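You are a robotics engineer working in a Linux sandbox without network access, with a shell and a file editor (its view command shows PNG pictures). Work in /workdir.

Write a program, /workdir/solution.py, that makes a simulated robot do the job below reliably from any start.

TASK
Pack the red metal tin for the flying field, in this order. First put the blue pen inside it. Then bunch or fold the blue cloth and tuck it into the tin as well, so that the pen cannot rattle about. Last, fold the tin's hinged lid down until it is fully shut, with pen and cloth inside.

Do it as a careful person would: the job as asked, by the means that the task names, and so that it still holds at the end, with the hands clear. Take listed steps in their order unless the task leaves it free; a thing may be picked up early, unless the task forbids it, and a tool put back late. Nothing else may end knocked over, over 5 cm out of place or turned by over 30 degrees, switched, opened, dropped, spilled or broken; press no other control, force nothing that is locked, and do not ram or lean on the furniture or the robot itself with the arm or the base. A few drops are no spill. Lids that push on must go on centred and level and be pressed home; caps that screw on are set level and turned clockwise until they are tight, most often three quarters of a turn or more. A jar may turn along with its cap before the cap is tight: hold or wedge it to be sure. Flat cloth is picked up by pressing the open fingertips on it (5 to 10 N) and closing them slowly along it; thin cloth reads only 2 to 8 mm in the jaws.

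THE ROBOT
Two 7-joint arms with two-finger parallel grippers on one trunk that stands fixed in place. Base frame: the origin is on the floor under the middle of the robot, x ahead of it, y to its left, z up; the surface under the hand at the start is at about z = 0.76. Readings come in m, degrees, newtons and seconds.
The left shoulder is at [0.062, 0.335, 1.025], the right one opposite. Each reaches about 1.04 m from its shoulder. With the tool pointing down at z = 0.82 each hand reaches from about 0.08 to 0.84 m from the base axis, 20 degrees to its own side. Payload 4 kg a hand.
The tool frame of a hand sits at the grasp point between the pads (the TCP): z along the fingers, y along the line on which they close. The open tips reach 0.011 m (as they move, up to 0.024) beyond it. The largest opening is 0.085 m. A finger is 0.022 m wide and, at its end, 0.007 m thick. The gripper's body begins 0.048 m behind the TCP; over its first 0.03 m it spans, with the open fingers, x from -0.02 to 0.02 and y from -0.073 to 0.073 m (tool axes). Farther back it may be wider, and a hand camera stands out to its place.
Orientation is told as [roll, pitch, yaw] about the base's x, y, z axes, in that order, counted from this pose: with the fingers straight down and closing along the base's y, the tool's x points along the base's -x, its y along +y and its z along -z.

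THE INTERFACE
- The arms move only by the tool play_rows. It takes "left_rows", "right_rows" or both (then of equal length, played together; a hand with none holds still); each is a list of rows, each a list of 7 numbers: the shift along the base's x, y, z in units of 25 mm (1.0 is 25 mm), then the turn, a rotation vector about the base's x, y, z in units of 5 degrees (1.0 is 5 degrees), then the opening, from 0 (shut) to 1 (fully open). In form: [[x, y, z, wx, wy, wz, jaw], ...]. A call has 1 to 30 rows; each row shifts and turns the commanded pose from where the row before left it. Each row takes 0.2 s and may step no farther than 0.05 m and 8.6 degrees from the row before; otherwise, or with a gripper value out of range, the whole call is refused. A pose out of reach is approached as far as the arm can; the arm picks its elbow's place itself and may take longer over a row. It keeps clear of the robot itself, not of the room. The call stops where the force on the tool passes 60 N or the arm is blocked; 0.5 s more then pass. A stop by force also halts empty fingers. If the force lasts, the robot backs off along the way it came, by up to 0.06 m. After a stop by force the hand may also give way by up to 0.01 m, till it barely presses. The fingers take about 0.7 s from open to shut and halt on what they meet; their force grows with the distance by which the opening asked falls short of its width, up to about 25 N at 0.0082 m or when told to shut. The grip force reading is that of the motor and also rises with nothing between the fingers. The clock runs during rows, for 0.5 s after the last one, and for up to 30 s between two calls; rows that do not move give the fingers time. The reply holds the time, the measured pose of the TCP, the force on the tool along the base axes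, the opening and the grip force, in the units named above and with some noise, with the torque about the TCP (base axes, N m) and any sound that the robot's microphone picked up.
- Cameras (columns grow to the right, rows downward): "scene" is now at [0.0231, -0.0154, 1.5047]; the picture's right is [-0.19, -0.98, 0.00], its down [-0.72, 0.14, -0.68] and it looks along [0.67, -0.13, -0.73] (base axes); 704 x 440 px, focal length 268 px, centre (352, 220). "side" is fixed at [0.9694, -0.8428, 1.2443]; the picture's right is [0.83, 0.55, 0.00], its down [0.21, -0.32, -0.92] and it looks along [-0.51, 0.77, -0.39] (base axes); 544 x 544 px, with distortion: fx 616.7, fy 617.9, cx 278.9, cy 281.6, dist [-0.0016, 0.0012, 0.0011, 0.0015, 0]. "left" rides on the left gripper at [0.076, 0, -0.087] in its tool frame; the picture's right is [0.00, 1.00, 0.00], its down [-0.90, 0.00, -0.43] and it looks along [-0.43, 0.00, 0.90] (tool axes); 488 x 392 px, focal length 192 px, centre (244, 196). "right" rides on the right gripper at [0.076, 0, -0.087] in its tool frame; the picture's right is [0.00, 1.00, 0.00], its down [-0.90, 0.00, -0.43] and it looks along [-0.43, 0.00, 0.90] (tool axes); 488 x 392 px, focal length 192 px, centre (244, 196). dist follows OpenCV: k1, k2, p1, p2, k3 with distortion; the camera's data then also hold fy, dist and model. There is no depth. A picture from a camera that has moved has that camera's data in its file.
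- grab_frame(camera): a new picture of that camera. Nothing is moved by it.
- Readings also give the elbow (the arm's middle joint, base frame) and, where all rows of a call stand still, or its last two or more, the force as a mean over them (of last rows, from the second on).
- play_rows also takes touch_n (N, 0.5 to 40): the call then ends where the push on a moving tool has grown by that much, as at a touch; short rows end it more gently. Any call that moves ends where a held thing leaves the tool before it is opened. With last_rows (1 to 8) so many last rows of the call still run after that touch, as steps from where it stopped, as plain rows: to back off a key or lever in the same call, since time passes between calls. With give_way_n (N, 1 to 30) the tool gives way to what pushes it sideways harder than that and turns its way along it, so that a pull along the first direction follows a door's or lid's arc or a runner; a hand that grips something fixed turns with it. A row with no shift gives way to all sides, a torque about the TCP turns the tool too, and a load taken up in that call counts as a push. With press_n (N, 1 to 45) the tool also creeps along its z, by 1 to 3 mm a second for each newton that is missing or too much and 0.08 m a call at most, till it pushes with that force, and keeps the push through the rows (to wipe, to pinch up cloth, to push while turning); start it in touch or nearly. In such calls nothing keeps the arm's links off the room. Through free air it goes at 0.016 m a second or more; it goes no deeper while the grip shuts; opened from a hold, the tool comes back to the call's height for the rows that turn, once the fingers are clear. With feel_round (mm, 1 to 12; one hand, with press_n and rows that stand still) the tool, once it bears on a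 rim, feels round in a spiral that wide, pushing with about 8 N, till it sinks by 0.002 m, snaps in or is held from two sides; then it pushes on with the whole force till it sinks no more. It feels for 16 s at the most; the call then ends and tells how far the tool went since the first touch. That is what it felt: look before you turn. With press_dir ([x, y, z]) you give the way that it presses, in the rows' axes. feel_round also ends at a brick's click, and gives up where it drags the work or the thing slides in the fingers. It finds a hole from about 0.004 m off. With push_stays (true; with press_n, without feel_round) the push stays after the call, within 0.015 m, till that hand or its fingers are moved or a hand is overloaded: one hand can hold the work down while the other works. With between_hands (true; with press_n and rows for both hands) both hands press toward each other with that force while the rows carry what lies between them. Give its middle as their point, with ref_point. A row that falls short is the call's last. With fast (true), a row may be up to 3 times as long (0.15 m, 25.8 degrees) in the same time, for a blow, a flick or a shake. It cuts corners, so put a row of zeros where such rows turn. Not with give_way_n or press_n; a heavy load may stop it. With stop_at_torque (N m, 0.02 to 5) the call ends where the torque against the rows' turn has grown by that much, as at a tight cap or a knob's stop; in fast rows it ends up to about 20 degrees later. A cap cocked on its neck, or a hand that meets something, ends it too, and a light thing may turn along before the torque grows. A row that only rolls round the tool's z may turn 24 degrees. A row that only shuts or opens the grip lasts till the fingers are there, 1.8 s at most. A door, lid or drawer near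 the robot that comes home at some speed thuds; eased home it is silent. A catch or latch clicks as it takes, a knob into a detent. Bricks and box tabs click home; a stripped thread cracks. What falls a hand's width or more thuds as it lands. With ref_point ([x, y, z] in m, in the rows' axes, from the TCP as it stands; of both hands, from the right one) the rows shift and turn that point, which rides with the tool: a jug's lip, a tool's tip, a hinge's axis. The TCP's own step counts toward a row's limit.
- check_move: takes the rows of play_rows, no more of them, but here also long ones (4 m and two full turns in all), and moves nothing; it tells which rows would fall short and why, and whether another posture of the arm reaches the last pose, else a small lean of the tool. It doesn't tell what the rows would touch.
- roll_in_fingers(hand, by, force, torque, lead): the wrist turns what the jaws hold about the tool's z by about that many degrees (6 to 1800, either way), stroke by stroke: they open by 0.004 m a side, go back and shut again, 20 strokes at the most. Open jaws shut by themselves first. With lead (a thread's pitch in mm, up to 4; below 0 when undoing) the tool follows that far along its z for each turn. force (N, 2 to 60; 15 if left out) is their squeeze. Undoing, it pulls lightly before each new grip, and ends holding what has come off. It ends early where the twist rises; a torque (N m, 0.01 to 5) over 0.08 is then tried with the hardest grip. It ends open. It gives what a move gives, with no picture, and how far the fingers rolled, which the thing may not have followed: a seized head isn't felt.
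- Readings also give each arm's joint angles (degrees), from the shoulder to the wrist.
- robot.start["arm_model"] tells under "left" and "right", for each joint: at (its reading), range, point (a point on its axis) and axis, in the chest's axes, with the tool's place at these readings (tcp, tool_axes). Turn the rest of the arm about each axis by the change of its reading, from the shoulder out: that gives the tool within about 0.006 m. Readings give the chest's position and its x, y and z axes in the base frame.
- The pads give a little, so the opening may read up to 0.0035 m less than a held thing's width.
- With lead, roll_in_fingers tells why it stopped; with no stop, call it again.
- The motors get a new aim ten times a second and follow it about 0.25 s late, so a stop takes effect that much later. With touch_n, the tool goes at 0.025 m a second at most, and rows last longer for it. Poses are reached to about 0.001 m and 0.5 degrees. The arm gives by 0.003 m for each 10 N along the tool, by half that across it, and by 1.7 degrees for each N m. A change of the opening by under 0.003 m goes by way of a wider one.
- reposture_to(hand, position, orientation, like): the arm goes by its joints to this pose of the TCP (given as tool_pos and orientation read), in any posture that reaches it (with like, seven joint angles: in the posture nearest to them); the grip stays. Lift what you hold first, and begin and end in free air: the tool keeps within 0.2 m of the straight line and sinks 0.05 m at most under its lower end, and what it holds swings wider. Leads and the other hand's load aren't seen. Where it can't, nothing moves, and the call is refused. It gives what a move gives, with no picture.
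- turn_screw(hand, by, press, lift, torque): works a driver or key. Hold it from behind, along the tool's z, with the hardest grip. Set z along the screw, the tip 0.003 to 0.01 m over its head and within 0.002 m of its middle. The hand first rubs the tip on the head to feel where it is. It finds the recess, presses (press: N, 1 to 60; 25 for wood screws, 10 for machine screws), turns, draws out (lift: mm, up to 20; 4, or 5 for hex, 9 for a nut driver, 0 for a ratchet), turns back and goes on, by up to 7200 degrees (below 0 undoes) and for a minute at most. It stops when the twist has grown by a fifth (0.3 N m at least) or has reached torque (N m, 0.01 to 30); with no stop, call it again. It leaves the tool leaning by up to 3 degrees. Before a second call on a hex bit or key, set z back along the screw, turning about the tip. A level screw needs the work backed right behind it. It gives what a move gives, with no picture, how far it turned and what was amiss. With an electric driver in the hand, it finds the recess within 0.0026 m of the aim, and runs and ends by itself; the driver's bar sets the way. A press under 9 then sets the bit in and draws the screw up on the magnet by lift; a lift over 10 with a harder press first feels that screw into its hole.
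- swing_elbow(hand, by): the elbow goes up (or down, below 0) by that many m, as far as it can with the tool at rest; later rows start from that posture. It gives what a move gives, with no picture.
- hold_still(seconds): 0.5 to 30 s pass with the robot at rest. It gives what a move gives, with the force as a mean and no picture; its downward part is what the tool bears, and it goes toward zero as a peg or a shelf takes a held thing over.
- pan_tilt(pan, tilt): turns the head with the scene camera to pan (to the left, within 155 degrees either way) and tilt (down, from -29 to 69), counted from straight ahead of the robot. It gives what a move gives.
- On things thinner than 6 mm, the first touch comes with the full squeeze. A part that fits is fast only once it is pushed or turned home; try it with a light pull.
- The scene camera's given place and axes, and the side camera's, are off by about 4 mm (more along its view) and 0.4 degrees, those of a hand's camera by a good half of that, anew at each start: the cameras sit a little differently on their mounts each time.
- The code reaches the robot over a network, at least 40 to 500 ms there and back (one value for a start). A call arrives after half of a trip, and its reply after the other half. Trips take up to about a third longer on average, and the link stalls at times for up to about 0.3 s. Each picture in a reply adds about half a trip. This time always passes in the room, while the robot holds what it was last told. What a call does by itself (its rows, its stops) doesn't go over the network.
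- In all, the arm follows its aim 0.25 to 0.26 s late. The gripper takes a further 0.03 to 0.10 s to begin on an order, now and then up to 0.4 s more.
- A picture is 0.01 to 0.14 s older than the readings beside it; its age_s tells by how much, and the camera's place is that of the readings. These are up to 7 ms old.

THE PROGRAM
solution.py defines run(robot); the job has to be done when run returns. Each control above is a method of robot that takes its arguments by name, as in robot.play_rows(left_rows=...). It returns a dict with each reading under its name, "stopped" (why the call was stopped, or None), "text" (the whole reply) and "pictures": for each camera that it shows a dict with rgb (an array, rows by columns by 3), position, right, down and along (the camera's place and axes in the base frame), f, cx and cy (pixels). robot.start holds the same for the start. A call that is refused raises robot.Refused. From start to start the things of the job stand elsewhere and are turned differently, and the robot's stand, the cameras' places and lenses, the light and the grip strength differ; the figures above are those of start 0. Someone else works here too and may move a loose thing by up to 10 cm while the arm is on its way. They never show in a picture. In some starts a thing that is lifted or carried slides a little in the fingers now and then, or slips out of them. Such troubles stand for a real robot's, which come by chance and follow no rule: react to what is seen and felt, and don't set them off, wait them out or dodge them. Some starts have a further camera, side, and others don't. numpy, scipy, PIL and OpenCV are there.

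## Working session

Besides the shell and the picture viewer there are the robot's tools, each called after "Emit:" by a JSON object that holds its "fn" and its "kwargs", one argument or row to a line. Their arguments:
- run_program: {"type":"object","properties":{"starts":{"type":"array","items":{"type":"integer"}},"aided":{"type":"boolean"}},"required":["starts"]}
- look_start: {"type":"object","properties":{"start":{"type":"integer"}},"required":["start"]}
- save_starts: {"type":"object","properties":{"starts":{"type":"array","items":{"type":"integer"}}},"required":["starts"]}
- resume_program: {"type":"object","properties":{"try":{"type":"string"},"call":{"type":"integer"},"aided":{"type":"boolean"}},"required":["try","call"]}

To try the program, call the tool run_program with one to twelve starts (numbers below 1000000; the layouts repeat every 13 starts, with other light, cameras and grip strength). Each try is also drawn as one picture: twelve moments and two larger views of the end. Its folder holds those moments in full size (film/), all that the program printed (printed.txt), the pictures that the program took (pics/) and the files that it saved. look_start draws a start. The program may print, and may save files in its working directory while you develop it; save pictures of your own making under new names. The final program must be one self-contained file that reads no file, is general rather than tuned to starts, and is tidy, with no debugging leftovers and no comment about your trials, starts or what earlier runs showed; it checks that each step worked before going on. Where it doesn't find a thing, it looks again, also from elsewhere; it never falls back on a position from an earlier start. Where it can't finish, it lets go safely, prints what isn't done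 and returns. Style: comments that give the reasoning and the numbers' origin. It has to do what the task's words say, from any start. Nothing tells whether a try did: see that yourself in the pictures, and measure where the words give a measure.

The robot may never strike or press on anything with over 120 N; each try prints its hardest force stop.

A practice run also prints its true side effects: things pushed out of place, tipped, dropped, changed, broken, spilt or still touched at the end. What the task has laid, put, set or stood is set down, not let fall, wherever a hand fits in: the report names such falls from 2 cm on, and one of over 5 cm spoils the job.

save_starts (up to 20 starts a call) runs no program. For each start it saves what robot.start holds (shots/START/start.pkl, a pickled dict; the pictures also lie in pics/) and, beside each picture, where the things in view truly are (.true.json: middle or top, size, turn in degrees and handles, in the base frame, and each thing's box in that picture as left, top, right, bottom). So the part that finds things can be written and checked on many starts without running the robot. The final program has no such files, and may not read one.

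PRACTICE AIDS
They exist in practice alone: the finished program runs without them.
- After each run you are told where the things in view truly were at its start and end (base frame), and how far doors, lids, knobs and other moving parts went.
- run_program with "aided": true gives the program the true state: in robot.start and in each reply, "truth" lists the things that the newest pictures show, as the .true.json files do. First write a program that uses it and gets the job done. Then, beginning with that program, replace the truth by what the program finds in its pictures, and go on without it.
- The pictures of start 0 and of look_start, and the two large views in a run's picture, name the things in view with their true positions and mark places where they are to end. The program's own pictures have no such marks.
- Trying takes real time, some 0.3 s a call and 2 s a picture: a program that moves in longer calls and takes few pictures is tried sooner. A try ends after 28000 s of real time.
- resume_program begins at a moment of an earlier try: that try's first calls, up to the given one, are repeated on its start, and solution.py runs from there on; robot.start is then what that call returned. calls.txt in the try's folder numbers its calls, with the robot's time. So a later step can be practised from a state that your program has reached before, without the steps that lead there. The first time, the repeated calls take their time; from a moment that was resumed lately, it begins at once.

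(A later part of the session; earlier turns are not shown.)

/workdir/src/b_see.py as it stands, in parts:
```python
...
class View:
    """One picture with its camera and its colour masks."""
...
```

```bash
cd /workdir && cat build.sh && cat src/a_head.py src/b_see.py
```

```text
#!/bin/bash
cd /workdir; cat src/a_head.py src/b_see.py src/c_arm.py src/d_job.py "$@" > solution.py; python3 -c "import ast;ast.parse(open('solution.py').read());exec(open('solution.py').read())"; date
"""Pack the red tin: pen in, cloth on top of it, lid down.

The right hand does the carrying and its camera does the measuring. Every step
looks again just before it touches anything, since things may have been moved,
and checks its result before the next step begins.

Lengths are in m and angles in degrees, in the base frame unless noted.
"""
import itertools
import math
from typing import NamedTuple

import cv2
import numpy as np
from scipy.ndimage import map_coordinates
from scipy.optimize import least_squares
from scipy.spatial.transform import Rotation

TABLE = 0.76                      # height of the bench, from the robot's description
UP = np.array([0.0, 0.0, 1.0])

# The tin, measured in rectified hand-camera pictures. Its own axes are "along"
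# (the hinge), "back" (toward the hinge) and "up", from the middle of its foot.
HALF_LENGTH, HALF_WIDTH, RIM = 0.098, 0.046, 0.066
WALL = 0.0025
HINGE_BACK = 0.0487               # the hinge lies at rim height, just behind the back wall
LID_SPAN = (0.002, 0.096)         # the lid's sheet, counted from the hinge
LID_SHEET = 0.003                 # its thickness
LID_OPEN = 102.0                  # where the open lid rests
TAB_END = 0.114                   # the metal tab stands out beyond the lid's free edge

# The pen, measured likewise: a blue barrel, then a silver ring and a black tip.
PEN_LENGTH, PEN_BARREL, PEN_RADIUS = 0.14, 0.095, 0.005

# The gripper, from the robot's description.
FULL_GAP = 0.085
TIP_OPEN, TIP_SHUT = 0.011, 0.024  # how far the fingertips reach beyond the TCP
CAMERA_OUT = 0.076                # the hand camera stands out along the tool's x


class Setback(Exception):
    """Something did not go as planned; the step is taken up again from a fresh look."""


class Unfinished(Exception):
    """A step cannot be completed; the text says what is left undone."""


# ---------------------------------------------------------------- geometry

class Pose(NamedTuple):
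    """The TCP's place, and the tool's axes as columns."""
    place: np.ndarray
    axes: np.ndarray

    def shifted(self, by):
        return Pose(self.place + by, self.axes)

    def drawn_back(self, distance):
        """This pose moved back along the fingers."""
        return self.shifted(-distance * self.axes[:, 2])


def direction(degrees):
    """The level unit vector with this heading."""
    return np.array([math.cos(math.radians(degrees)), math.sin(math.radians(degrees)), 0.0])


def heading(vector):
    return math.degrees(math.atan2(vector[1], vector[0]))


def wrap(degrees):
    return (degrees + 180.0) % 360.0 - 180.0


def level_distance(a, b):
    return math.hypot(a[0] - b[0], a[1] - b[1])


def turn(rotation_vector):
    return Rotation.from_rotvec(rotation_vector, degrees=True).as_matrix()


def fingers_down(camera_heading):
    """Tool axes (as columns) with the fingers straight down and the camera on the given side."""
    x = direction(camera_heading)
    return np.column_stack([x, np.cross(-UP, x), -UP])


def leaning(axes, toward, degrees):
    """These tool axes, tipped so that the wrist leans toward a level direction."""
    return turn(np.cross(UP, toward) * degrees) @ axes


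def tip_reach(gap):
    """How far the fingertips reach beyond the TCP; their links swing on an arc as they open."""
    return TIP_SHUT - (TIP_SHUT - TIP_OPEN) * (gap / FULL_GAP) ** 2


# ---------------------------------------------------------------- pictures

class View:
    """One picture with its camera and its colour masks."""

    def __init__(self, picture, finger_gap=None, mount=np.zeros(6)):
        """finger_gap is given for a hand camera; mount corrects its place (see set_mount)."""
        self.focal = np.array([picture["f"], picture.get("fy", picture["f"])])
        self.centre = np.array([picture["cx"], picture["cy"]]) - 0.5   # pixel middles are whole numbers
        self.told_eye = np.array(picture["position"], float)
        self.told_axes = np.array([picture["right"], picture["down"], picture["along"]], float)
        self.set_mount(mount)
        rgb = np.ascontiguousarray(picture["rgb"])
        if picture.get("dist") is not None:
            lens = np.array([[self.focal[0], 0, self.centre[0]], [0, self.focal[1], self.centre[1]], [0, 0, 1]])
            rgb = cv2.undistort(rgb, lens, np.array(picture["dist"], float))
        self.rgb = cv2.GaussianBlur(rgb.astype(np.float32), (0, 0), 0.6)
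        self.shape = rgb.shape[:2]

        # Hues under the lights and colour casts met: tin 0 to 8, bench 31 to 42,
        # cloth 212 to 219, pen 237 to 264. The limits lie between them.
        hue, saturation, value = cv2.split(cv2.cvtColor(self.rgb / 255, cv2.COLOR_RGB2HSV))
        self.value = value
        self.red = ((hue < 17) | (hue > 335)) & (saturation > 0.42) & (value > 0.04)
        self.cloth = (hue > 200) & (hue < 229) & (saturation > 0.26) & (value > 0.2)
        self.pen = (hue >= 229) & (hue < 280) & (saturation > 0.3) & (saturation * value > 0.09)
        self.fingers = self._finger_mask(finger_gap)

    def _finger_mask(self, gap):
        """Where the hand's own fingers may be: a roof shape under the fingertips.

        The tips appear just below the picture's middle row, about 0.12 m from the
        lens, and the linkage falls away from them by at least 0.38 rows a column.
        """
        if gap is None:
            return np.zeros(self.shape, bool)
        rows, columns = np.indices(self.shape)
        aside = np.abs(columns - self.centre[0]) - self.focal[0] * gap / 2 / 0.12
        return rows > self.centre[1] + 4 + 0.38 * np.maximum(aside - 22, 0)

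    def set_mount(self, mount):
        """Correct the told pose by a shift and a turn, both in the camera's own axes."""
        self.eye = self.told_eye + mount[:3] @ self.told_axes
        self.axes = turn(mount[3:]).T @ self.told_axes

    def depth(self, points):
        return (points - self.eye) @ self.axes[2]

    def project(self, points):
        local = (points - self.eye) @ self.axes.T
        return self.centre + self.focal * local[..., :2] / np.maximum(local[..., 2:], 1e-3)

    def rays(self, pixels):
        flat = (np.asarray(pixels, float) - self.centre) / self.focal
        return flat @ self.axes[:2] + self.axes[2]

    def at_height(self, pixels, z):
        """Where the pixels' rays meet the level plane at z (far off, for rays that rise)."""
        rays = self.rays(pixels)
        return self.eye + rays * (z - self.eye[2]) / np.minimum(rays[..., 2:], -1e-3)

    def sample(self, image, pixels, outside=0.0):
        return map_coordinates(image.astype(np.float32), [pixels[..., 1], pixels[..., 0]], order=1, cval=outside)

    def fill(self, points):
        """The mask of the convex body spanned by the points, as far as it is before the lens."""
        mask = np.zeros(self.shape, np.uint8)
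        points = points[self.depth(points) > 0.01]
        if len(points) >= 3:
            outline = cv2.convexHull(np.round(self.project(points) * 8).astype(np.int32))
            cv2.fillConvexPoly(mask, outline, 1, shift=3)
        return mask > 0

    def cuts_off(self, pixels):
        """Whether a patch runs into the picture's border or the fingers."""
        return bool((pixels < 2).any() or (pixels > np.array(self.shape[::-1]) - 3).any()
                    or self.fingers[np.minimum(pixels[:, 1] + 2, self.shape[0] - 1), pixels[:, 0]].any())


def grown(mask, pixels):
    return cv2.dilate(mask.astype(np.uint8), np.ones((2 * pixels + 1,) * 2, np.uint8)) > 0


def patches(mask, least, bridge=0):
    """The (column, row) pixels of each patch, largest first; gaps of 2 * bridge pixels are crossed."""
    count, labels = cv2.connectedComponents(grown(mask, bridge).astype(np.uint8))
    sizes = np.bincount(labels[mask], minlength=count)
    return [np.argwhere(mask & (labels == k))[:, ::-1] for k in np.argsort(-sizes) if k and sizes[k] >= least]


def on_bench(point):
    """Whether a place is on the part of the bench that the hands can work on."""
    return 0.15 < point[0] < 1.0 and abs(point[1]) < 0.9


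# ---------------------------------------------------------------- finding the tin

class Block(NamedTuple):
    """A rectangular body: its middle, its axes (as rows) and its half sizes."""
    middle: np.ndarray
    axes: np.ndarray
    half: np.ndarray

    def points(self, shares):
        return self.middle + (shares * self.half) @ self.axes


def _block_edges():
    """Points along the 12 edges of a block, in shares of its half sizes, with the axis each runs along."""
    shares, runs = [], []
    for run, count in enumerate((28, 14, 10)):
        for a, b in itertools.product((-1, 1), repeat=2):
            for t in np.linspace(-1, 1, count):
                shares.append(np.insert([float(a), float(b)], run, t))
                runs.append(run)
    return np.array(shares), np.array(runs)


EDGE_SHARES, EDGE_RUNS = _block_edges()


class Tin(NamedTuple):
    """Where the tin stands, the heading of its hinge, and how far its lid is open."""
    x: float
    y: float
    yaw: float
    lid: float

    @property
    def along(self):
        return direction(self.yaw)

    @property
    def back(self):
        return direction(self.yaw + 90)

    def point(self, along=0.0, back=0.0, up=0.0):
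        return np.array([self.x, self.y, TABLE + up]) + along * self.along + back * self.back

    def local(self, points):
        return (points - self.point()) @ np.array([self.along, self.back, UP]).T

    def spoke(self, angle):
        """The direction from the hinge across the lid, were it open by this angle."""
        return -self.back * math.cos(math.radians(angle)) + UP * math.sin(math.radians(angle))

    def on_lid(self, angle, out):
        return self.point(0, HINGE_BACK, RIM) + out * self.spoke(angle)

    def blocks(self):
        near, far = LID_SPAN
        top = self.spoke(self.lid + 90)
        body = Block(self.point(up=RIM / 2), np.array([self.along, self.back, UP]),
                     np.array([HALF_LENGTH, HALF_WIDTH, RIM / 2]))
        lid = Block(self.on_lid(self.lid, (near + far) / 2) + top * LID_SHEET / 2,
                    np.array([self.along, self.spoke(self.lid), top]),
                    np.array([HALF_LENGTH, (far - near) / 2, LID_SHEET / 2]))
        return body, lid

    def silhouette(self, view):
        body, lid = self.blocks()
        return view.fill(body.points(EDGE_SHARES)) | view.fill(lid.points(EDGE_SHARES))

    def mouth(self, view, margin=0.0):
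        """The mask of the opening inside the rim, widened by the margin."""
        half = np.array([HALF_LENGTH - WALL + margin, HALF_WIDTH - WALL + margin, 0.0])
        return view.fill(Block(self.point(up=RIM), np.array([self.along, self.back, UP]), half).points(EDGE_SHARES))

    def shift_from(self, other):
        """How far the tin's ends lie from where they lay."""
        return max(level_distance(self.point(end), other.point(end)) for end in (-HALF_LENGTH, HALF_LENGTH))


def tin_match(tin, view):
    """Overlap (0 to 1) of the model's silhouette with the red near it, where nothing hides it."""
    model = tin.silhouette(view)
    judged = grown(model, 25) & ~(view.fingers | view.cloth | view.pen)
    return (model & view.red & judged).sum() / max(((model | view.red) & judged).sum(), 500)


def outline_marks(tin, view, reach):
    """Pair points of the model's outline with the nearest edge of the red, within reach pixels.

    Gives, for the body and the lid: the points (as shares), the edge pixels and the outward normals.
    """
    model = tin.silhouette(view)
    hidden = grown(view.fingers | view.cloth | view.pen, 2)
    steps = np.arange(-reach - 2, reach + 2.1, 0.5)
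    marks = []
    for block in tin.blocks():
        # An edge is on the outline where exactly one of its two faces is turned to the lens.
        eye = (view.eye - block.middle) @ block.axes.T / block.half
        facing = (EDGE_SHARES * eye > 1) & (np.arange(3) != EDGE_RUNS[:, None])
        points = block.points(EDGE_SHARES)
        pixels = view.project(points)
        run = view.project(points + 1e-4 * block.axes[EDGE_RUNS]) - pixels
        normals = run[:, ::-1] * [1, -1] / (np.linalg.norm(run, axis=1, keepdims=True) + 1e-12)
        inward = view.project(points + 1e-3 * (block.middle - points)) - pixels
        normals *= -np.sign((normals * inward).sum(1, keepdims=True))
        keep = ((facing.sum(1) == 1) & (np.abs(EDGE_SHARES).min(1) < 0.99) & (view.depth(points) > 0.02)
                & (view.sample(model, pixels + 3 * normals, 1) < 0.1)
                & (view.sample(model, pixels - 3 * normals) > 0.9))
        shares, pixels, normals = EDGE_SHARES[keep], pixels[keep], normals[keep]

        # The edge is the steepest change of colour with red 2 pixels inside it and none 2 outside.
        lines = pixels[:, None] + steps[:, None] * normals[:, None]
        colour = np.stack([view.sample(view.rgb[..., k], lines) for k in range(3)], -1)
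        red, blocked = view.sample(view.red, lines) > 0.5, view.sample(hidden, lines, 1) > 0
        slope = np.linalg.norm(colour[:, 5:-3] - colour[:, 3:-5], axis=-1)
        allowed = red[:, :-8] & ~red[:, 8:] & ~blocked[:, :-8] & ~blocked[:, 8:]
        best = np.argmax(slope * allowed / (1 + np.abs(steps[4:-4]) / reach), axis=1)
        found = allowed.any(1)
        near = slope ** 4 * (np.abs(np.arange(slope.shape[1]) - best[:, None]) <= 2) + 1e-9
        offsets = near @ steps[4:-4] / near.sum(1)
        marks.append((shares[found], (pixels + offsets[:, None] * normals)[found], normals[found]))
    return marks


def fit_tin(tin, views, free_mount=False):
    """Slide the model until its outline lies on the red edges in all the views.

    With free_mount the views are one hand camera's, from opposite sides, and the
    error of its mount is solved for too. Gives the tin and the mount.
    """
    start = np.r_[tin, np.zeros(6 if free_mount else 0)]
    # Loose ties to the first guess settle what the views leave open. Those of the mount
    # are its errors as the robot's description gives them.
    spread = np.array([0.02, 0.02, 10.0, 5.0] + [0.0025] * 3 + [0.25] * 3)[:len(start)]

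    def misfit(values, marks):
        blocks, errors = Tin(*values[:4]).blocks(), [(values - start) / spread]
        for view, view_marks in zip(views, marks):
            if free_mount:
                view.set_mount(values[4:])
            for block, (shares, edges, normals) in zip(blocks, view_marks):
                errors.append(((view.project(block.points(shares)) - edges) * normals).sum(1))
        return np.concatenate(errors)

    values = start
    for reach in (12, 7, 4, 3):
        marks = [outline_marks(Tin(*values[:4]), view, reach) for view in views]
        values = least_squares(misfit, values, args=(marks,), x_scale=spread, loss="cauchy",
                               f_scale=reach / 3, max_nfev=12).x
        misfit(values, marks)         # leaves the views at the solved mount
    return Tin(*map(float, values[:4])), values[4:]


def search_tin(views):
    """The tin that best explains a large red patch in these views, or None.

    One silhouette may fit two ways round when the lid shows edge-on, so every
    guess is judged in all the views.
    """
    def score(tin):
        return sum(tin_match(tin, view) for view in views)

    fits = []
    for view in views:
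        guesses = []
        for pixels in patches(view.red & ~view.fingers, 400, bridge=3)[:2]:
            seen = view.at_height(pixels.mean(0), TABLE + RIM)
            if not on_bench(seen):
                continue
            for lid, yaw in itertools.product((LID_OPEN, 0.0), range(0, 360, 15)):
                # Lay the middle of the model's silhouette on the middle of the patch.
                tin = Tin(seen[0], seen[1], yaw, lid)
                for _ in range(2):
                    shape = cv2.moments((tin.silhouette(view) & ~view.fingers).astype(np.uint8))
                    if shape["m00"]:
                        middle = np.array([shape["m10"], shape["m01"]]) / shape["m00"]
                        shift = seen - view.at_height(middle, TABLE + RIM)
                        tin = tin._replace(x=tin.x + shift[0], y=tin.y + shift[1])
                guesses.append(tin)
        fits += [fit_tin(tin, views)[0] for tin in sorted(guesses, key=score)[-3:]]
    return max(fits, key=score, default=None)


# ---------------------------------------------------------------- finding the pen and the cloth

class Pen(NamedTuple):
    """The middle of the blue barrel, the direction of the tip, and how well it looks like the pen."""
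    barrel: np.ndarray
    tipward: np.ndarray
    likeness: float

    @property
    def middle(self):
        return self.barrel + self.tipward * (PEN_LENGTH - PEN_BARREL) / 2


def spread_axes(points):
    """The mean of points on a level plane, and the directions of their length and width."""
    mean = points.mean(0)
    lengthwise = np.append(np.linalg.eigh(np.cov((points - mean)[:, :2].T))[1][:, 1], 0.0)
    return mean, lengthwise, np.cross(UP, lengthwise)


def find_pens(view, z=TABLE + PEN_RADIUS):
    """Thin deep-blue streaks of about the barrel's size lying at this height, the likeliest first."""
    pens = []
    for pixels in patches(view.pen & ~view.fingers, 12, bridge=2):
        points = view.at_height(pixels, z)
        mean, lengthwise, crosswise = spread_axes(points)
        if not on_bench(mean):
            continue
        along = (points - mean) @ lengthwise
        length = np.ptp(along)
        width = np.std((points - mean) @ crosswise) * math.sqrt(12)   # of an evenly filled strip
        if not 0.55 * PEN_BARREL < length < 1.5 * PEN_BARREL or width > 0.22 * length:
            continue
        barrel = mean + lengthwise * (along.min() + along.max()) / 2
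        # The black tip lies 0.016 to 0.032 m beyond one end of the blue: the darker end.
        beyond = (length / 2 + np.linspace(0.016, 0.032, 9))[:, None]
        light = [view.sample(view.value, view.project(barrel + sign * beyond * lengthwise), 1).mean()
                 for sign in (1, -1)]
        tipward = lengthwise if light[0] < light[1] else -lengthwise
        likeness = math.exp(-((length - PEN_BARREL) / 0.035) ** 2 - ((width - 2 * PEN_RADIUS) / 0.012) ** 2)
        pens.append(Pen(barrel, tipward, likeness * (0.6 if view.cuts_off(pixels) else 1.0)))
    return sorted(pens, key=lambda pen: -pen.likeness)


class Cloth(NamedTuple):
    """A light-blue patch: its middle, the direction of its length, its size, and whether all of it shows."""
    middle: np.ndarray
    lengthwise: np.ndarray
    length: float
    area: float
    whole: bool


def find_cloths(view, z=TABLE):
    """Light-blue patches on the bench, largest first."""
    cloths = []
    for pixels in patches(view.cloth & ~view.fingers, 150, bridge=1):
        points = view.at_height(pixels, z)
        outline = cv2.convexHull(points[:, :2].astype(np.float32))
        (x, y), sides, angle = cv2.minAreaRect(outline)
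        # A pixel covers depth^2 / f^2 square to its ray, and more on a slanting plane.
        area = (view.depth(points) ** 2 / view.focal.prod() / np.abs(view.rays(pixels)[:, 2])).sum()
        if on_bench((x, y)) and max(sides) < 0.32 and area > 0.002:
            lengthwise = direction(angle if sides[0] > sides[1] else angle + 90)
            cloths.append(Cloth(np.array([x, y, z]), lengthwise, max(sides), area, not view.cuts_off(pixels)))
    return sorted(cloths, key=lambda cloth: -cloth.area)
```

```bash
cd /workdir && cat src/c_arm.py src/d_job.py && cat dev/dbg.py && cat mont.py
```

```text
# ---------------------------------------------------------------- moving an arm

ROW_TIME, ROW_SHIFT, ROW_TURN, MOST_ROWS = 0.2, 0.025, 5.0, 30   # units and limit of play_rows
LEVEL_AXES = np.diag([-1.0, 1.0, -1.0])   # the tool's axes at orientation [0, 0, 0]
TRAVEL_HEIGHT = TABLE + 0.29      # the open lid stands 0.18 high; the cloth hangs 0.1 under the TCP


class Arm:
    """One arm. It keeps the commanded pose, since rows count from that and not from the reading."""

    def __init__(self, robot, side):
        self.robot, self.side = robot, side
        self.readings = robot.start
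        self.pose = self.measured
        self.opening = min(self.gap, FULL_GAP)
        model = robot.start["arm_model"][side]
        shoulder, elbow, wrist = (np.array(model["point"][joint]) for joint in (1, 3, 5))
        self.shoulder = shoulder + robot.start["chest position"]
        self.upper_arm = np.linalg.norm(elbow - shoulder)
        self.forearm = np.linalg.norm(wrist - elbow)
        self.hand = np.linalg.norm(model["tcp"] - wrist)

    @property
    def measured(self):
        axes = Rotation.from_euler("xyz", self.readings[self.side + "_orientation"], degrees=True).as_matrix()
        return Pose(np.array(self.readings[self.side + "_tool_pos"]), axes @ LEVEL_AXES)

    @property
    def gap(self):
        return self.readings[self.side + "_finger_gap"]

    def outward(self, place):
        """The heading from the shoulder to a place."""
        return heading(place - self.shoulder)

    def twist(self, pose):
        """About the last joint's angle at this pose: 0 with the camera outward, and it ends at 175."""
        return wrap(heading(pose.axes[:, 0]) - self.outward(pose.place))

    def outer_side(self, place, line):
        """Of the two directions along a line, the one for the camera that twists the wrist less."""
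        return line if line @ (place - self.shoulder) > 0 else -line

    def wrist(self, pose):
        """From the shoulder to the wrist."""
        return pose.drawn_back(self.hand).place - self.shoulder

    def reaches(self, pose):
        """Whether the pose keeps the elbow between 25 and 140 degrees; it ends at 2 and 145."""
        bend = ((self.wrist(pose) ** 2).sum() - self.upper_arm ** 2 - self.forearm ** 2) \
            / (2 * self.upper_arm * self.forearm)
        return math.cos(math.radians(140)) < bend < math.cos(math.radians(25))

    def nearest_reachable(self, pose):
        """The pose itself, or one drawn in toward the shoulder at the same height until it is in reach."""
        inward = -direction(heading(self.wrist(pose)))
        tries = (pose.shifted(inward * by) for by in np.arange(0, 0.4, 0.005))
        return next((near for near in tries if self.reaches(near)), pose)

    def unfold(self, place):
        """Go to the place with the elbow up and the camera outward, where the wrist turns freely both ways."""
        outward = self.outward(place)
        pose = Pose(np.array(place), fingers_down(outward))
        angles = Rotation.from_matrix(pose.axes @ LEVEL_AXES).as_euler("xyz", degrees=True)
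        swivel = outward if self.side == "right" else -outward   # the arms' first joints count opposite ways
        self.readings = self.robot.reposture_to(hand=self.side, position=pose.place.tolist(),
                                                orientation=angles.tolist(), like=[swivel, 15, 0, 85, 0, 80, 0])
        self.pose = pose

    def _play(self, rows, **options):
        """Play the rows; gives why they were stopped, or None."""
        for first in range(0, len(rows), MOST_ROWS):
            part = rows[first:first + MOST_ROWS]
            self.readings = self.robot.play_rows(**{self.side + "_rows": part}, **options)
            if self.readings["stopped"] or "press_n" in options:
                self.pose = self.measured
            else:
                for row in part:
                    self.pose = Pose(self.pose.place + np.array(row[:3]) * ROW_SHIFT,
                                     turn(np.array(row[3:6]) * ROW_TURN) @ self.pose.axes)
            if self.readings["stopped"]:
                return self.readings["stopped"]
        return None

    def _rows(self, poses, openings, speed):
        """Rows through the poses at this speed, turning 7 degrees a row at most (8.6 are allowed)."""
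        rows, last = [], self.pose
        for pose, opening in zip(poses, openings):
            shift = pose.place - last.place
            rotation = Rotation.from_matrix(pose.axes @ last.axes.T).as_rotvec(degrees=True)
            count = math.ceil(max(np.linalg.norm(shift) / (speed * ROW_TIME), np.linalg.norm(rotation) / 7, 0.1))
            step = np.r_[shift / ROW_SHIFT, rotation / ROW_TURN] / count
            rows += [step.tolist() + [float(opening / FULL_GAP)]] * count
            last = pose
        return rows

    def move(self, *poses, speed=0.17, openings=None):
        """Move through the poses and come to rest, so that a picture may be taken at once."""
        openings = [self.opening] * len(poses) if openings is None else list(openings)
        self.opening = openings[-1]
        stopped = self._play(self._rows(poses + poses[-1:], openings + openings[-1:], speed))
        if stopped:
            raise Setback(stopped)
        if np.linalg.norm(self.measured.place - self.pose.place) > 0.008:
            self.pose = self.measured
            raise Setback("the hand fell short of its goal")

    def feel(self, pose, force, speed=0.015, openings=None):
        """Move slowly toward the pose until the hand meets this force; gives how far short it ended."""
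        stopped = self._play(self._rows([pose], [self.opening], speed), touch_n=force)
        if stopped and "as much as was asked" not in stopped:
            raise Setback(stopped)
        return float(np.linalg.norm(pose.place - self.pose.place))

    def set_opening(self, opening):
        self.opening = opening
        self._play(self._rows([self.pose] * 2, [opening] * 2, speed=1))

    def gather(self, force):
        """Shut the fingers at 0.025 m a second while pressing their tips on what lies under them."""
        closing = np.arange(self.opening, 0, -0.025 * ROW_TIME).tolist()
        openings = [self.opening] * 2 + closing + [0.0] * 3
        self.opening = 0.0
        self._play(self._rows([self.pose] * len(openings), openings, speed=1), press_n=force)

    def rise(self):
        """Draw back along the fingers to travel height, slowly while among things."""
        lift = (TRAVEL_HEIGHT - self.pose.place[2]) / -self.pose.axes[2, 2]
        if lift > 0.13:
            self.move(self.nearest_reachable(self.pose.drawn_back(lift - 0.12)), speed=0.08)
        return self.nearest_reachable(Pose(np.r_[self.pose.place[:2], max(self.pose.place[2], TRAVEL_HEIGHT)],
                                           self.pose.axes))

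    def travel(self, goal, opening=None):
        """Go up, across and down to the goal, turning the way round that the last joint allows."""
        poses = [goal]
        if level_distance(goal.place, self.pose.place) > 0.02 or abs(self.twist(goal) - self.twist(self.pose)) > 10:
            start = self.rise()
            end = self.nearest_reachable(Pose(np.r_[goal.place[:2], max(goal.place[2], TRAVEL_HEIGHT)], goal.axes))
            poses = [start, end, goal]
            if abs(self.twist(end) - self.twist(start)) > 90:
                middle = (start.place + end.place) / 2
                axes = fingers_down(self.outward(middle) + (self.twist(start) + self.twist(end)) / 2)
                poses.insert(1, self.nearest_reachable(Pose(middle, axes)))
        self.move(*poses, openings=[self.opening] * (len(poses) - 1) + [self.opening if opening is None else opening])


# ---------------------------------------------------------------- the job

ATTEMPTS = 6
GOOD_MATCH = 0.8                  # a true fit of the tin overlaps its red by 0.83 to 0.98

# The shut gripper is 0.07 wide just above its pads and 0.13 at its knuckles, wider than
# the tin's mouth (0.087) and in the way of the lid. Fitting its outline into the tin's
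# gives the deepest pose: leaning 12 degrees to the front, with the TCP 0.010 behind the
# middle and 0.041 above the bench, which leaves the tips 0.014 above the tin's floor.
TIN_LEAN, DEEP_BACK, DEEP_UP = 12.0, 0.010, 0.041
RELEASE_GAP = 0.018               # frees the pen or the cloth, and still fits through the mouth

# Places to look from, as (x, y, height above the bench, lean toward the shoulder, camera's
# side counted from straight ahead). The first two cover the near and the far half of the
# bench; the others see it from elsewhere.
LOOKOUTS = ((0.38, -0.20, 0.36, 0, 0), (0.58, -0.28, 0.30, 15, 0), (0.40, 0.05, 0.33, 0, 0),
            (0.38, -0.50, 0.33, 0, 0), (0.56, -0.50, 0.30, 15, 0), (0.52, -0.05, 0.30, 20, 20),
            (0.48, -0.35, 0.36, 0, 90), (0.48, -0.10, 0.36, 0, -60))


class Packer:
    """What is known of the bench, and the steps of the job."""

    def __init__(self, robot):
        self.robot = robot
        self.arm, self.other_arm = Arm(robot, "right"), Arm(robot, "left")
        self.mount = np.zeros(6)      # the right camera's error on its mount
        self.tin = None               # where each thing was last seen
        self.pen = None
        self.cloth = None
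        self.other_blue = []          # light-blue things that are not the cloth

    # ------------------------------------------------------------ looking

    def look(self):
        reply = self.robot.grab_frame(camera="right")
        self.arm.readings = reply
        return View(reply["pictures"]["right"], self.arm.gap, self.mount)

    def look_from_head(self):
        return View(self.robot.grab_frame(camera="scene")["pictures"]["scene"])

    def look_down(self, place, height, camera_heading, opening=None):
        """A picture with the place in the middle of the part that the fingers leave free."""
        tcp = np.r_[place[:2], TABLE + height] - direction(camera_heading) * (CAMERA_OUT - 0.03)
        self.arm.travel(self.arm.nearest_reachable(Pose(tcp, fingers_down(camera_heading))), opening)
        return self.look()

    def look_around(self, lookouts=LOOKOUTS):
        """Pictures from one lookout after another."""
        for x, y, height, lean, side in lookouts:
            axes = leaning(fingers_down(side), -direction(side), lean)
            self.arm.travel(self.arm.nearest_reachable(Pose(np.array([x, y, TABLE + height]), axes)))
            yield self.look()

    def prepare(self):
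        """Put the left arm aside, find the tin and the cloth, and measure the camera's mount."""
        self.other_arm.unfold((0.33, 0.60, TABLE + 0.40))
        self.arm.unfold((0.42, -0.42, TABLE + 0.40))
        self.robot.pan_tilt(pan=-10, tilt=55)
        head = self.look_from_head()
        blue = find_cloths(head)
        if blue and blue[0].area > 0.012:   # flat it covers 0.026 m^2, no other blue thing over 0.007
            self.cloth = blue.pop(0)
        self.other_blue = [patch.middle for patch in blue]
        self.pen = next(iter(find_pens(head)), None)
        self.tin = search_tin([head])
        self.find_tin()

    def find_tin(self):
        """Measure the tin from two opposite sides; the camera's own error cancels between them."""
        lookouts = self.look_around()
        for _ in range(len(LOOKOUTS) + 1):
            if self.tin is not None:
                middle = self.tin.point()
                outward = self.arm.outward(middle)
                sides = (90, -90) if self.arm.twist(self.arm.pose) > 0 else (-90, 90)
                views = [self.look_down(middle, 0.29, outward + side) for side in sides]
                tin = search_tin(views)
                if tin is not None and tin.shift_from(tin._replace(x=self.tin.x, y=self.tin.y)) < 0.12:
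                    tin, mount = fit_tin(tin, views, free_mount=True)
                    if min(tin_match(tin, view) for view in views) > GOOD_MATCH:
                        self.tin, self.mount = tin, mount
                        return
            view = next(lookouts, None)
            if view is None:
                break
            self.tin = search_tin([view, self.look_from_head()])
        raise Unfinished("the tin was not found")

    def follow_tin(self, view):
        """Refit the tin in a new picture; gives how far it is from where it was thought to be."""
        before = self.tin
        tin = fit_tin(before, [view])[0]
        if tin_match(tin, view) > GOOD_MATCH and tin.shift_from(before) < 0.02:
            self.tin = tin
        else:
            self.find_tin()
        return self.tin.shift_from(before)

    def hover_over_tin(self, deep_pose):
        """Stand above the pose that deep_pose() gives, until a look shows the tin where it was expected."""
        for _ in range(ATTEMPTS):
            self.arm.travel(self.arm.nearest_reachable(deep_pose().drawn_back(0.19)))
            before = self.arm.pose
            if self.follow_tin(self.look()) < 0.01 and self.arm.pose is before:
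                return
        raise Setback("the tin keeps moving")

    def deep_pose(self, along=0.0, pitch=0.0):
        """The deepest pose in the tin; along and pitch count toward the camera's side."""
        side = self.arm.outer_side(self.tin.point(), self.tin.along)
        place = self.tin.point(0, DEEP_BACK, DEEP_UP) + along * side
        # For a tin at the edge of reach, the wrist leans in along the tin's length as well.
        for less in (0, 10, 20, 30):
            axes = leaning(leaning(fingers_down(heading(side)), side, pitch - less), -self.tin.back, TIN_LEAN)
            if self.arm.reaches(Pose(place, axes)):
                return Pose(place, axes)
        raise Unfinished("the tin is out of reach")

    # ------------------------------------------------------------ the pen

    def find_pen(self):
        """Bring the camera over the pen, and measure its place and height from two sides."""
        def candidates():
            if self.pen is not None:
                yield self.pen
            for view in self.look_around():
                yield from find_pens(view)[:2]

        for rough in candidates():
            outward = self.arm.outward(rough.barrel)
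            views, pens = [], []
            for aside in (0.05, -0.05):
                # Leaning in 15 degrees lets the camera see to the far side of the bench.
                axes = leaning(fingers_down(outward), -direction(outward), 15)
                place = np.r_[rough.barrel[:2], TABLE + 0.20] - 0.1 * direction(outward) + aside * direction(outward + 90)
                pose = self.arm.nearest_reachable(Pose(place, axes))
                self.arm.move(pose) if views else self.arm.travel(pose)
                view = self.look()
                seen = [pen for pen in find_pens(view) if pen.likeness > 0.3]
                if not seen:
                    break
                views.append(view)
                pens.append(rough := seen[0])
            else:
                rays = [pen.barrel - view.eye for pen, view in zip(pens, views)]
                shares = np.linalg.lstsq(np.column_stack([rays[0], -rays[1]]), views[1].eye - views[0].eye)[0]
                z = (views[0].eye + shares[0] * rays[0])[2]
                # The two rays give the height to about 0.004; only a clear rise counts as lying on something.
                z = z if TABLE + 0.013 < z < TABLE + 0.1 else TABLE + PEN_RADIUS
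                self.pen = next(iter(find_pens(views[1], z)), rough)
                return
        raise Unfinished("the pen was not found")

    def pen_grip(self, slide):
        """The pose that has the barrel between the fingertips, leaning no more than the reach demands."""
        barrel = self.pen.barrel + slide * self.pen.tipward
        side = self.arm.outer_side(barrel, self.pen.tipward)
        inward = -direction(self.arm.outward(barrel))
        # Leaning along the pen keeps both tips level, so that is preferred.
        toward = -side if -side @ inward > 0.6 else inward
        for lean in range(0, 41, 2):
            pose = Pose(barrel, leaning(fingers_down(heading(side)), toward, lean)).drawn_back(TIP_SHUT - PEN_RADIUS)
            if self.arm.reaches(pose):
                return pose
        raise Unfinished("the pen is out of reach")

    def holds_pen(self):
        return self.arm.opening == 0 and 0.005 < self.arm.gap < 0.014

    def pick_pen(self, attempt):
        self.find_pen()
        slide = (0.0, 0.0, 0.02, -0.015)[attempt % 4]   # after two misses, something may be in the tips' way
        for distance, opening in ((0.11, 0.026), (0.045, 0.026)):
            self.arm.move(self.arm.nearest_reachable(self.pen_grip(slide).drawn_back(distance)), speed=0.1,
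                          openings=[opening])
            seen = find_pens(self.look(), self.pen.barrel[2])
            if not seen or level_distance(seen[0].barrel, self.pen.barrel) > 0.02:
                self.pen = seen[0] if seen else self.pen
                raise Setback("the pen is no longer where it was")
            if distance > 0.1:
                self.pen = seen[0]
        grip = self.pen_grip(slide)
        self.arm.move(grip.drawn_back(0.02), speed=0.06)
        if self.arm.feel(grip.drawn_back(-0.008), force=3) > 0.018:
            raise Setback("a fingertip met something beside the pen")
        # The tips move 0.0012 outward as they shut, and should not drag on the bench.
        self.arm.move(self.arm.pose.shifted(0.0015 * UP))
        self.arm.set_opening(0.0)
        if not self.holds_pen():
            raise Setback("the fingers missed the pen")
        self.pen_in_hand = Pen((self.pen.barrel - self.arm.pose.place) @ self.arm.pose.axes,
                               self.pen.tipward @ self.arm.pose.axes, 1.0)
        self.arm.move(self.arm.pose.drawn_back(0.03), speed=0.05)

    def lower_pen(self):
        held = self.pen_in_hand
        # Tip down by 8 degrees, so that the pen's long end meets the floor before it is let go.
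        tip_side = math.copysign(1, held.tipward[0])
        pitch = np.clip(tip_side * (8 - math.degrees(math.asin(held.tipward[2]))), -20, 20)

        def deep_pose():
            return self.deep_pose(-held.middle[0], pitch)

        self.hover_over_tin(deep_pose)
        self.enter_tin(deep_pose, self.holds_pen, force=2.5)
        self.arm.set_opening(RELEASE_GAP)

    def enter_tin(self, deep_pose, holds, force):
        """From the hover, go down into the tin, with a last look from just above its rim."""
        self.arm.move(deep_pose().drawn_back(0.11), speed=0.08)
        view = self.look()
        if tin_match(self.tin, view) < GOOD_MATCH:
            raise Setback("the tin is no longer under the hand")
        if not holds():
            raise Setback("the hand is empty")
        self.arm.feel(deep_pose().drawn_back(0.03), force, speed=0.025)
        if self.arm.feel(deep_pose(), force) > 0.015:
            raise Setback("the hand met something on its way into the tin")

    def look_into_tin(self):
        self.hover_over_tin(self.deep_pose)
        return self.look()

    def pen_is_in(self):
        view = self.look_into_tin()
        for pen in find_pens(view, TABLE + WALL + PEN_RADIUS):
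            along, back, _ = self.tin.local(pen.barrel)
            if abs(along) < HALF_LENGTH - 0.035 and abs(back) < HALF_WIDTH:
                return True
        return False

    def put_pen(self):
        for attempt in range(ATTEMPTS):
            try:
                if not self.holds_pen():
                    if attempt and self.pen_is_in():
                        return
                    self.pick_pen(attempt)
                self.lower_pen()
                if self.pen_is_in():
                    return
            except Setback as setback:
                print("pen:", setback)
        raise Unfinished("the pen is not in the tin")

    # ------------------------------------------------------------ the cloth

    def cloth_in(self, view):
        return next((patch for patch in find_cloths(view)
                     if all(level_distance(patch.middle, other) > 0.06 for other in self.other_blue)), None)

    def find_cloth(self):
        if self.cloth is not None:
            seen = self.cloth_in(self.look_down(self.cloth.middle, 0.29, self.arm.outward(self.cloth.middle)))
            if seen is not None:
                self.cloth = seen
                return
        for view in self.look_around():
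            self.cloth = self.cloth_in(view)
            if self.cloth is not None:
                return
        raise Unfinished("the cloth was not found")

    def holds_cloth(self):
        return self.arm.opening == 0 and 0.0012 < self.arm.gap

    def pick_cloth(self):
        self.find_cloth()
        for height in (0.2, 0.1):
            side = self.arm.outer_side(self.cloth.middle, self.cloth.lengthwise)
            if (self.tin.point() - self.cloth.middle) @ side > 0 and abs(wrap(heading(-side) - self.arm.outward(self.cloth.middle))) < 140:
                side = -side
            pose = Pose(self.cloth.middle + height * UP, fingers_down(heading(side)))
            self.arm.travel(pose, FULL_GAP)
            seen = self.cloth_in(self.look())
            if seen is None or level_distance(seen.middle, self.cloth.middle) > (0.012 if seen.whole else 0.05):
                self.cloth = seen or self.cloth
                raise Setback("the cloth is no longer where it was")
            if seen.whole:
                self.cloth = seen
        press = Pose(self.cloth.middle + TIP_OPEN * UP, pose.axes)
        self.arm.move(press.drawn_back(0.02), speed=0.08)
        self.arm.feel(press.drawn_back(-0.006), force=4)
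        self.arm.gather(force=7)
        self.arm.move(self.arm.pose.drawn_back(0.05), speed=0.05)
        if not self.holds_cloth():
            raise Setback("the fingers missed the cloth")

    def lower_cloth(self):
        self.hover_over_tin(self.deep_pose)
        self.enter_tin(self.deep_pose, self.holds_cloth, force=4)
        self.arm.set_opening(RELEASE_GAP)

    def put_cloth(self):
        for attempt in range(ATTEMPTS):
            try:
                if not self.holds_cloth():
                    self.pick_cloth()
                self.lower_cloth()
                self.look_into_tin()
                return
            except Setback as setback:
                print("cloth:", setback)
        raise Unfinished("the cloth is not in the tin")

    # ------------------------------------------------------------ the lid

    def straddle(self, arm, angle, most_lean, spare=0.0):
        """The pose and opening that have the tab loosely between the pads when the lid is at this angle."""
        tin = self.tin
        lean = most_lean * float(np.clip(1 - angle / 90, -0.15, 1))
        slant = math.radians(90 - lean - angle)     # between the fingers and the lid
        inset = 0.011
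        opening = (0.013 + inset * abs(math.sin(slant))) / math.cos(slant)
        side = arm.outer_side(tin.point(), tin.along)
        axes = leaning(fingers_down(heading(side)), -tin.back, lean)
        across = tin.spoke(180 - lean)              # from the front pad to the back pad
        tips = tin.on_lid(angle, TAB_END) + inset * axes[:, 2] + (opening / 2 - 0.001) * across
        return Pose(tips, axes).drawn_back(tip_reach(opening + spare)), opening + spare

    def shut_lid(self):
        arm, tin = self.arm, self.tin
        angles = np.linspace(tin.lid, 0, 35)
        steps = [self.straddle(arm, angle, 35, spare=max(0.016 - 0.004 * k, 0)) for k, angle in enumerate(angles)]
        poses, openings = zip(*steps)
        arm.travel(poses[0].drawn_back(0.07), openings[0])
        self.look()
        arm.feel(poses[0], force=2.5, speed=0.025)
        self.look()
        arm.move(*poses[:18], speed=0.04, openings=openings[:18])
        self.look()
        arm.move(*poses[18:], speed=0.025, openings=openings[18:])
        self.look()
        arm.set_opening(openings[-1] + 0.02)
        arm.move(arm.pose.drawn_back(0.06), speed=0.06)
        press = Pose(tin.point(0, -0.02, RIM + LID_SHEET + TIP_SHUT), fingers_down(heading(arm.pose.axes[:, 0])))
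        arm.move(press.drawn_back(0.06), press.drawn_back(0.02), speed=0.08, openings=[0, 0])
        print('lid press short', arm.feel(press.drawn_back(-0.005), force=4))
        self.find_tin()


def run(robot):
    packer = Packer(robot)
    packer.prepare()
    packer.put_pen()
    packer.put_cloth()
    packer.shut_lid()


# ======== development hooks
import pickle, time as _time
_T={}
def _short(name):
    t=_T.get(name)
    if not t: return ''
    return f"{name[-5:]}:{t['centre']}"+''.join(f" {k}={t[k]}" for k in('yaw','tilt','now','top_z') if k in t)
class _Spy:
    def __init__(s,r):
        s._r=r; s.start=r.start; s.Refused=r.Refused; s.n=0
        for t in r.start.get('truth') or []: _T[t['name']]=t
    def __getattr__(s,name):
        f=getattr(s._r,name)
        def g(**k):
            rep=f(**k); s.n+=1
            for t in rep.get('truth') or []: _T[t['name']]=t
            import inspect
            who='<'.join(fr.function for fr in inspect.stack(0)[1:7] if fr.function not in('_play','run','_run0','w','<module>','<listcomp>','<genexpr>') and 'solution' in fr.filename)
            h='left' if ('left_rows' in k or k.get('hand')=='left') else 'right'
            if name=='grab_frame':
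                print(f"#{s.n} pic {k['camera']} {who}",*[_short(n) for n in('blue pen','battery tin','battery tin lid','lint-free cloth')])
            elif name=='check_move': print(f"#{s.n} check",rep['text'])
            else:
                print(f"#{s.n} t{rep['time']} {who} {h[0]}",rep[h+'_tool_pos'],[round(x) for x in rep[h+'_orientation']],'F',rep[h+'_wrist_force'],'g',rep[h+'_finger_gap'],round(rep[h+'_finger_force']),[round(x) for x in rep[h+'_joint angles']],(rep['stopped'] or '').replace('the force on the tool changed by as much as was asked; the commanded pose now lies on the row\'s line, as far along as the tool got','TOUCH'),rep.get('heard') or '')
            return rep
        return g
def _fmt(x):
    if isinstance(x,Tin): return f"Tin({x.x:.4f},{x.y:.4f},{x.yaw:.1f},{x.lid:.1f})"
    if isinstance(x,Pen): return f"Pen(mid {np.round(x.middle,4)},{heading(-x.tipward):.1f},{x.likeness:.2f})"
    if isinstance(x,Cloth): return f"Cloth({np.round(x.middle,3)},{heading(x.lengthwise):.0f},L{x.length:.3f},A{x.area:.4f},{x.whole})"
    if isinstance(x,(list,tuple)): return '['+' '.join(_fmt(y) for y in x)+']'
    if isinstance(x,np.ndarray): return str(np.round(x,4))
    if isinstance(x,float): return f'{x:.4f}'
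    return str(x)[:60]
def _wrap(cls,name,after):
    if not hasattr(cls,name): return
    f=getattr(cls,name)
    def w(self,*a,**k):
        r=f(self,*a,**k); print('   =>',name,after(self,a,r)); return r
    setattr(cls,name,w)
_wrap(Packer,'find_tin',lambda s,a,r:_fmt(s.tin)+_fmt(s.mount))
_wrap(Packer,'follow_tin',lambda s,a,r:_fmt(s.tin)+f' match {tin_match(s.tin,a[0]):.2f} '+_fmt(r))
_wrap(Packer,'find_pen',lambda s,a,r:_fmt(s.pen))
_wrap(Packer,'cloth_in',lambda s,a,r:_fmt(r))
for _n in('pen_is_in','overhang','lid_is_shut','cloth_share','lid_angle','see_held_pen','contents'): _wrap(Packer,_n,lambda s,a,r:_fmt(r))
_fp=find_pens
def find_pens(*a,**k):
    r=_fp(*a,**k); print('   => pens',_fmt(r)); return r
_run0=run
def run(robot):
    t=_time.process_time()
    _run0(_Spy(robot)); print('cpu',_time.process_time()-t)
import sys,cv2,numpy as np,os
def mont(files,cols,scale,out,labels=None,tile=None):
    ims=[cv2.imread(f) if isinstance(f,str) else f for f in files]
    if scale>10:
        ims=[cv2.resize(i,None,fx=min(scale/i.shape[1],scale*0.81/i.shape[0]),fy=min(scale/i.shape[1],scale*0.81/i.shape[0]),interpolation=cv2.INTER_AREA) for i in ims]
    else: ims=[cv2.resize(i,None,fx=scale,fy=scale,interpolation=cv2.INTER_AREA if scale<1 else cv2.INTER_CUBIC) for i in ims]
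    h=max(i.shape[0] for i in ims);w=max(i.shape[1] for i in ims)
    rows=(len(ims)+cols-1)//cols
    M=np.zeros((rows*h,cols*w,3),np.uint8)
    for k,i in enumerate(ims):
        i=i.copy()
        lab=labels[k] if labels else (files[k].replace('runs/','').replace('pics/','').replace('start','s')[-26:-4] if isinstance(files[k],str) else str(k))
        cv2.putText(i,lab,(3,13),0,0.42,(0,0,0),3);cv2.putText(i,lab,(3,13),0,0.42,(0,255,255),1)
        M[k//cols*h:k//cols*h+i.shape[0],k%cols*w:k%cols*w+i.shape[1]]=i
    cv2.imwrite(out,M)
if __name__=='__main__':
    mont(sys.argv[4:],int(sys.argv[2]),float(sys.argv[3]),sys.argv[1])
```

```bash
cd /workdir && python3 - <<'E'
import re
p='src/d_job.py'; s=open(p).read()
s=s.replace("""        reply = self.robot.grab_frame(camera="right")
        self.arm.readings = reply
        return View(reply["pictures"]["right"], self.arm.gap, self.mount)""","""        return View(self.robot.grab_frame(camera="right")["pictures"]["right"], self.arm.gap, self.mount)""")
open(p,'w').write(s)
E
./build.sh dev/dbg.py
```

```text
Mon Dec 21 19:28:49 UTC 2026
```

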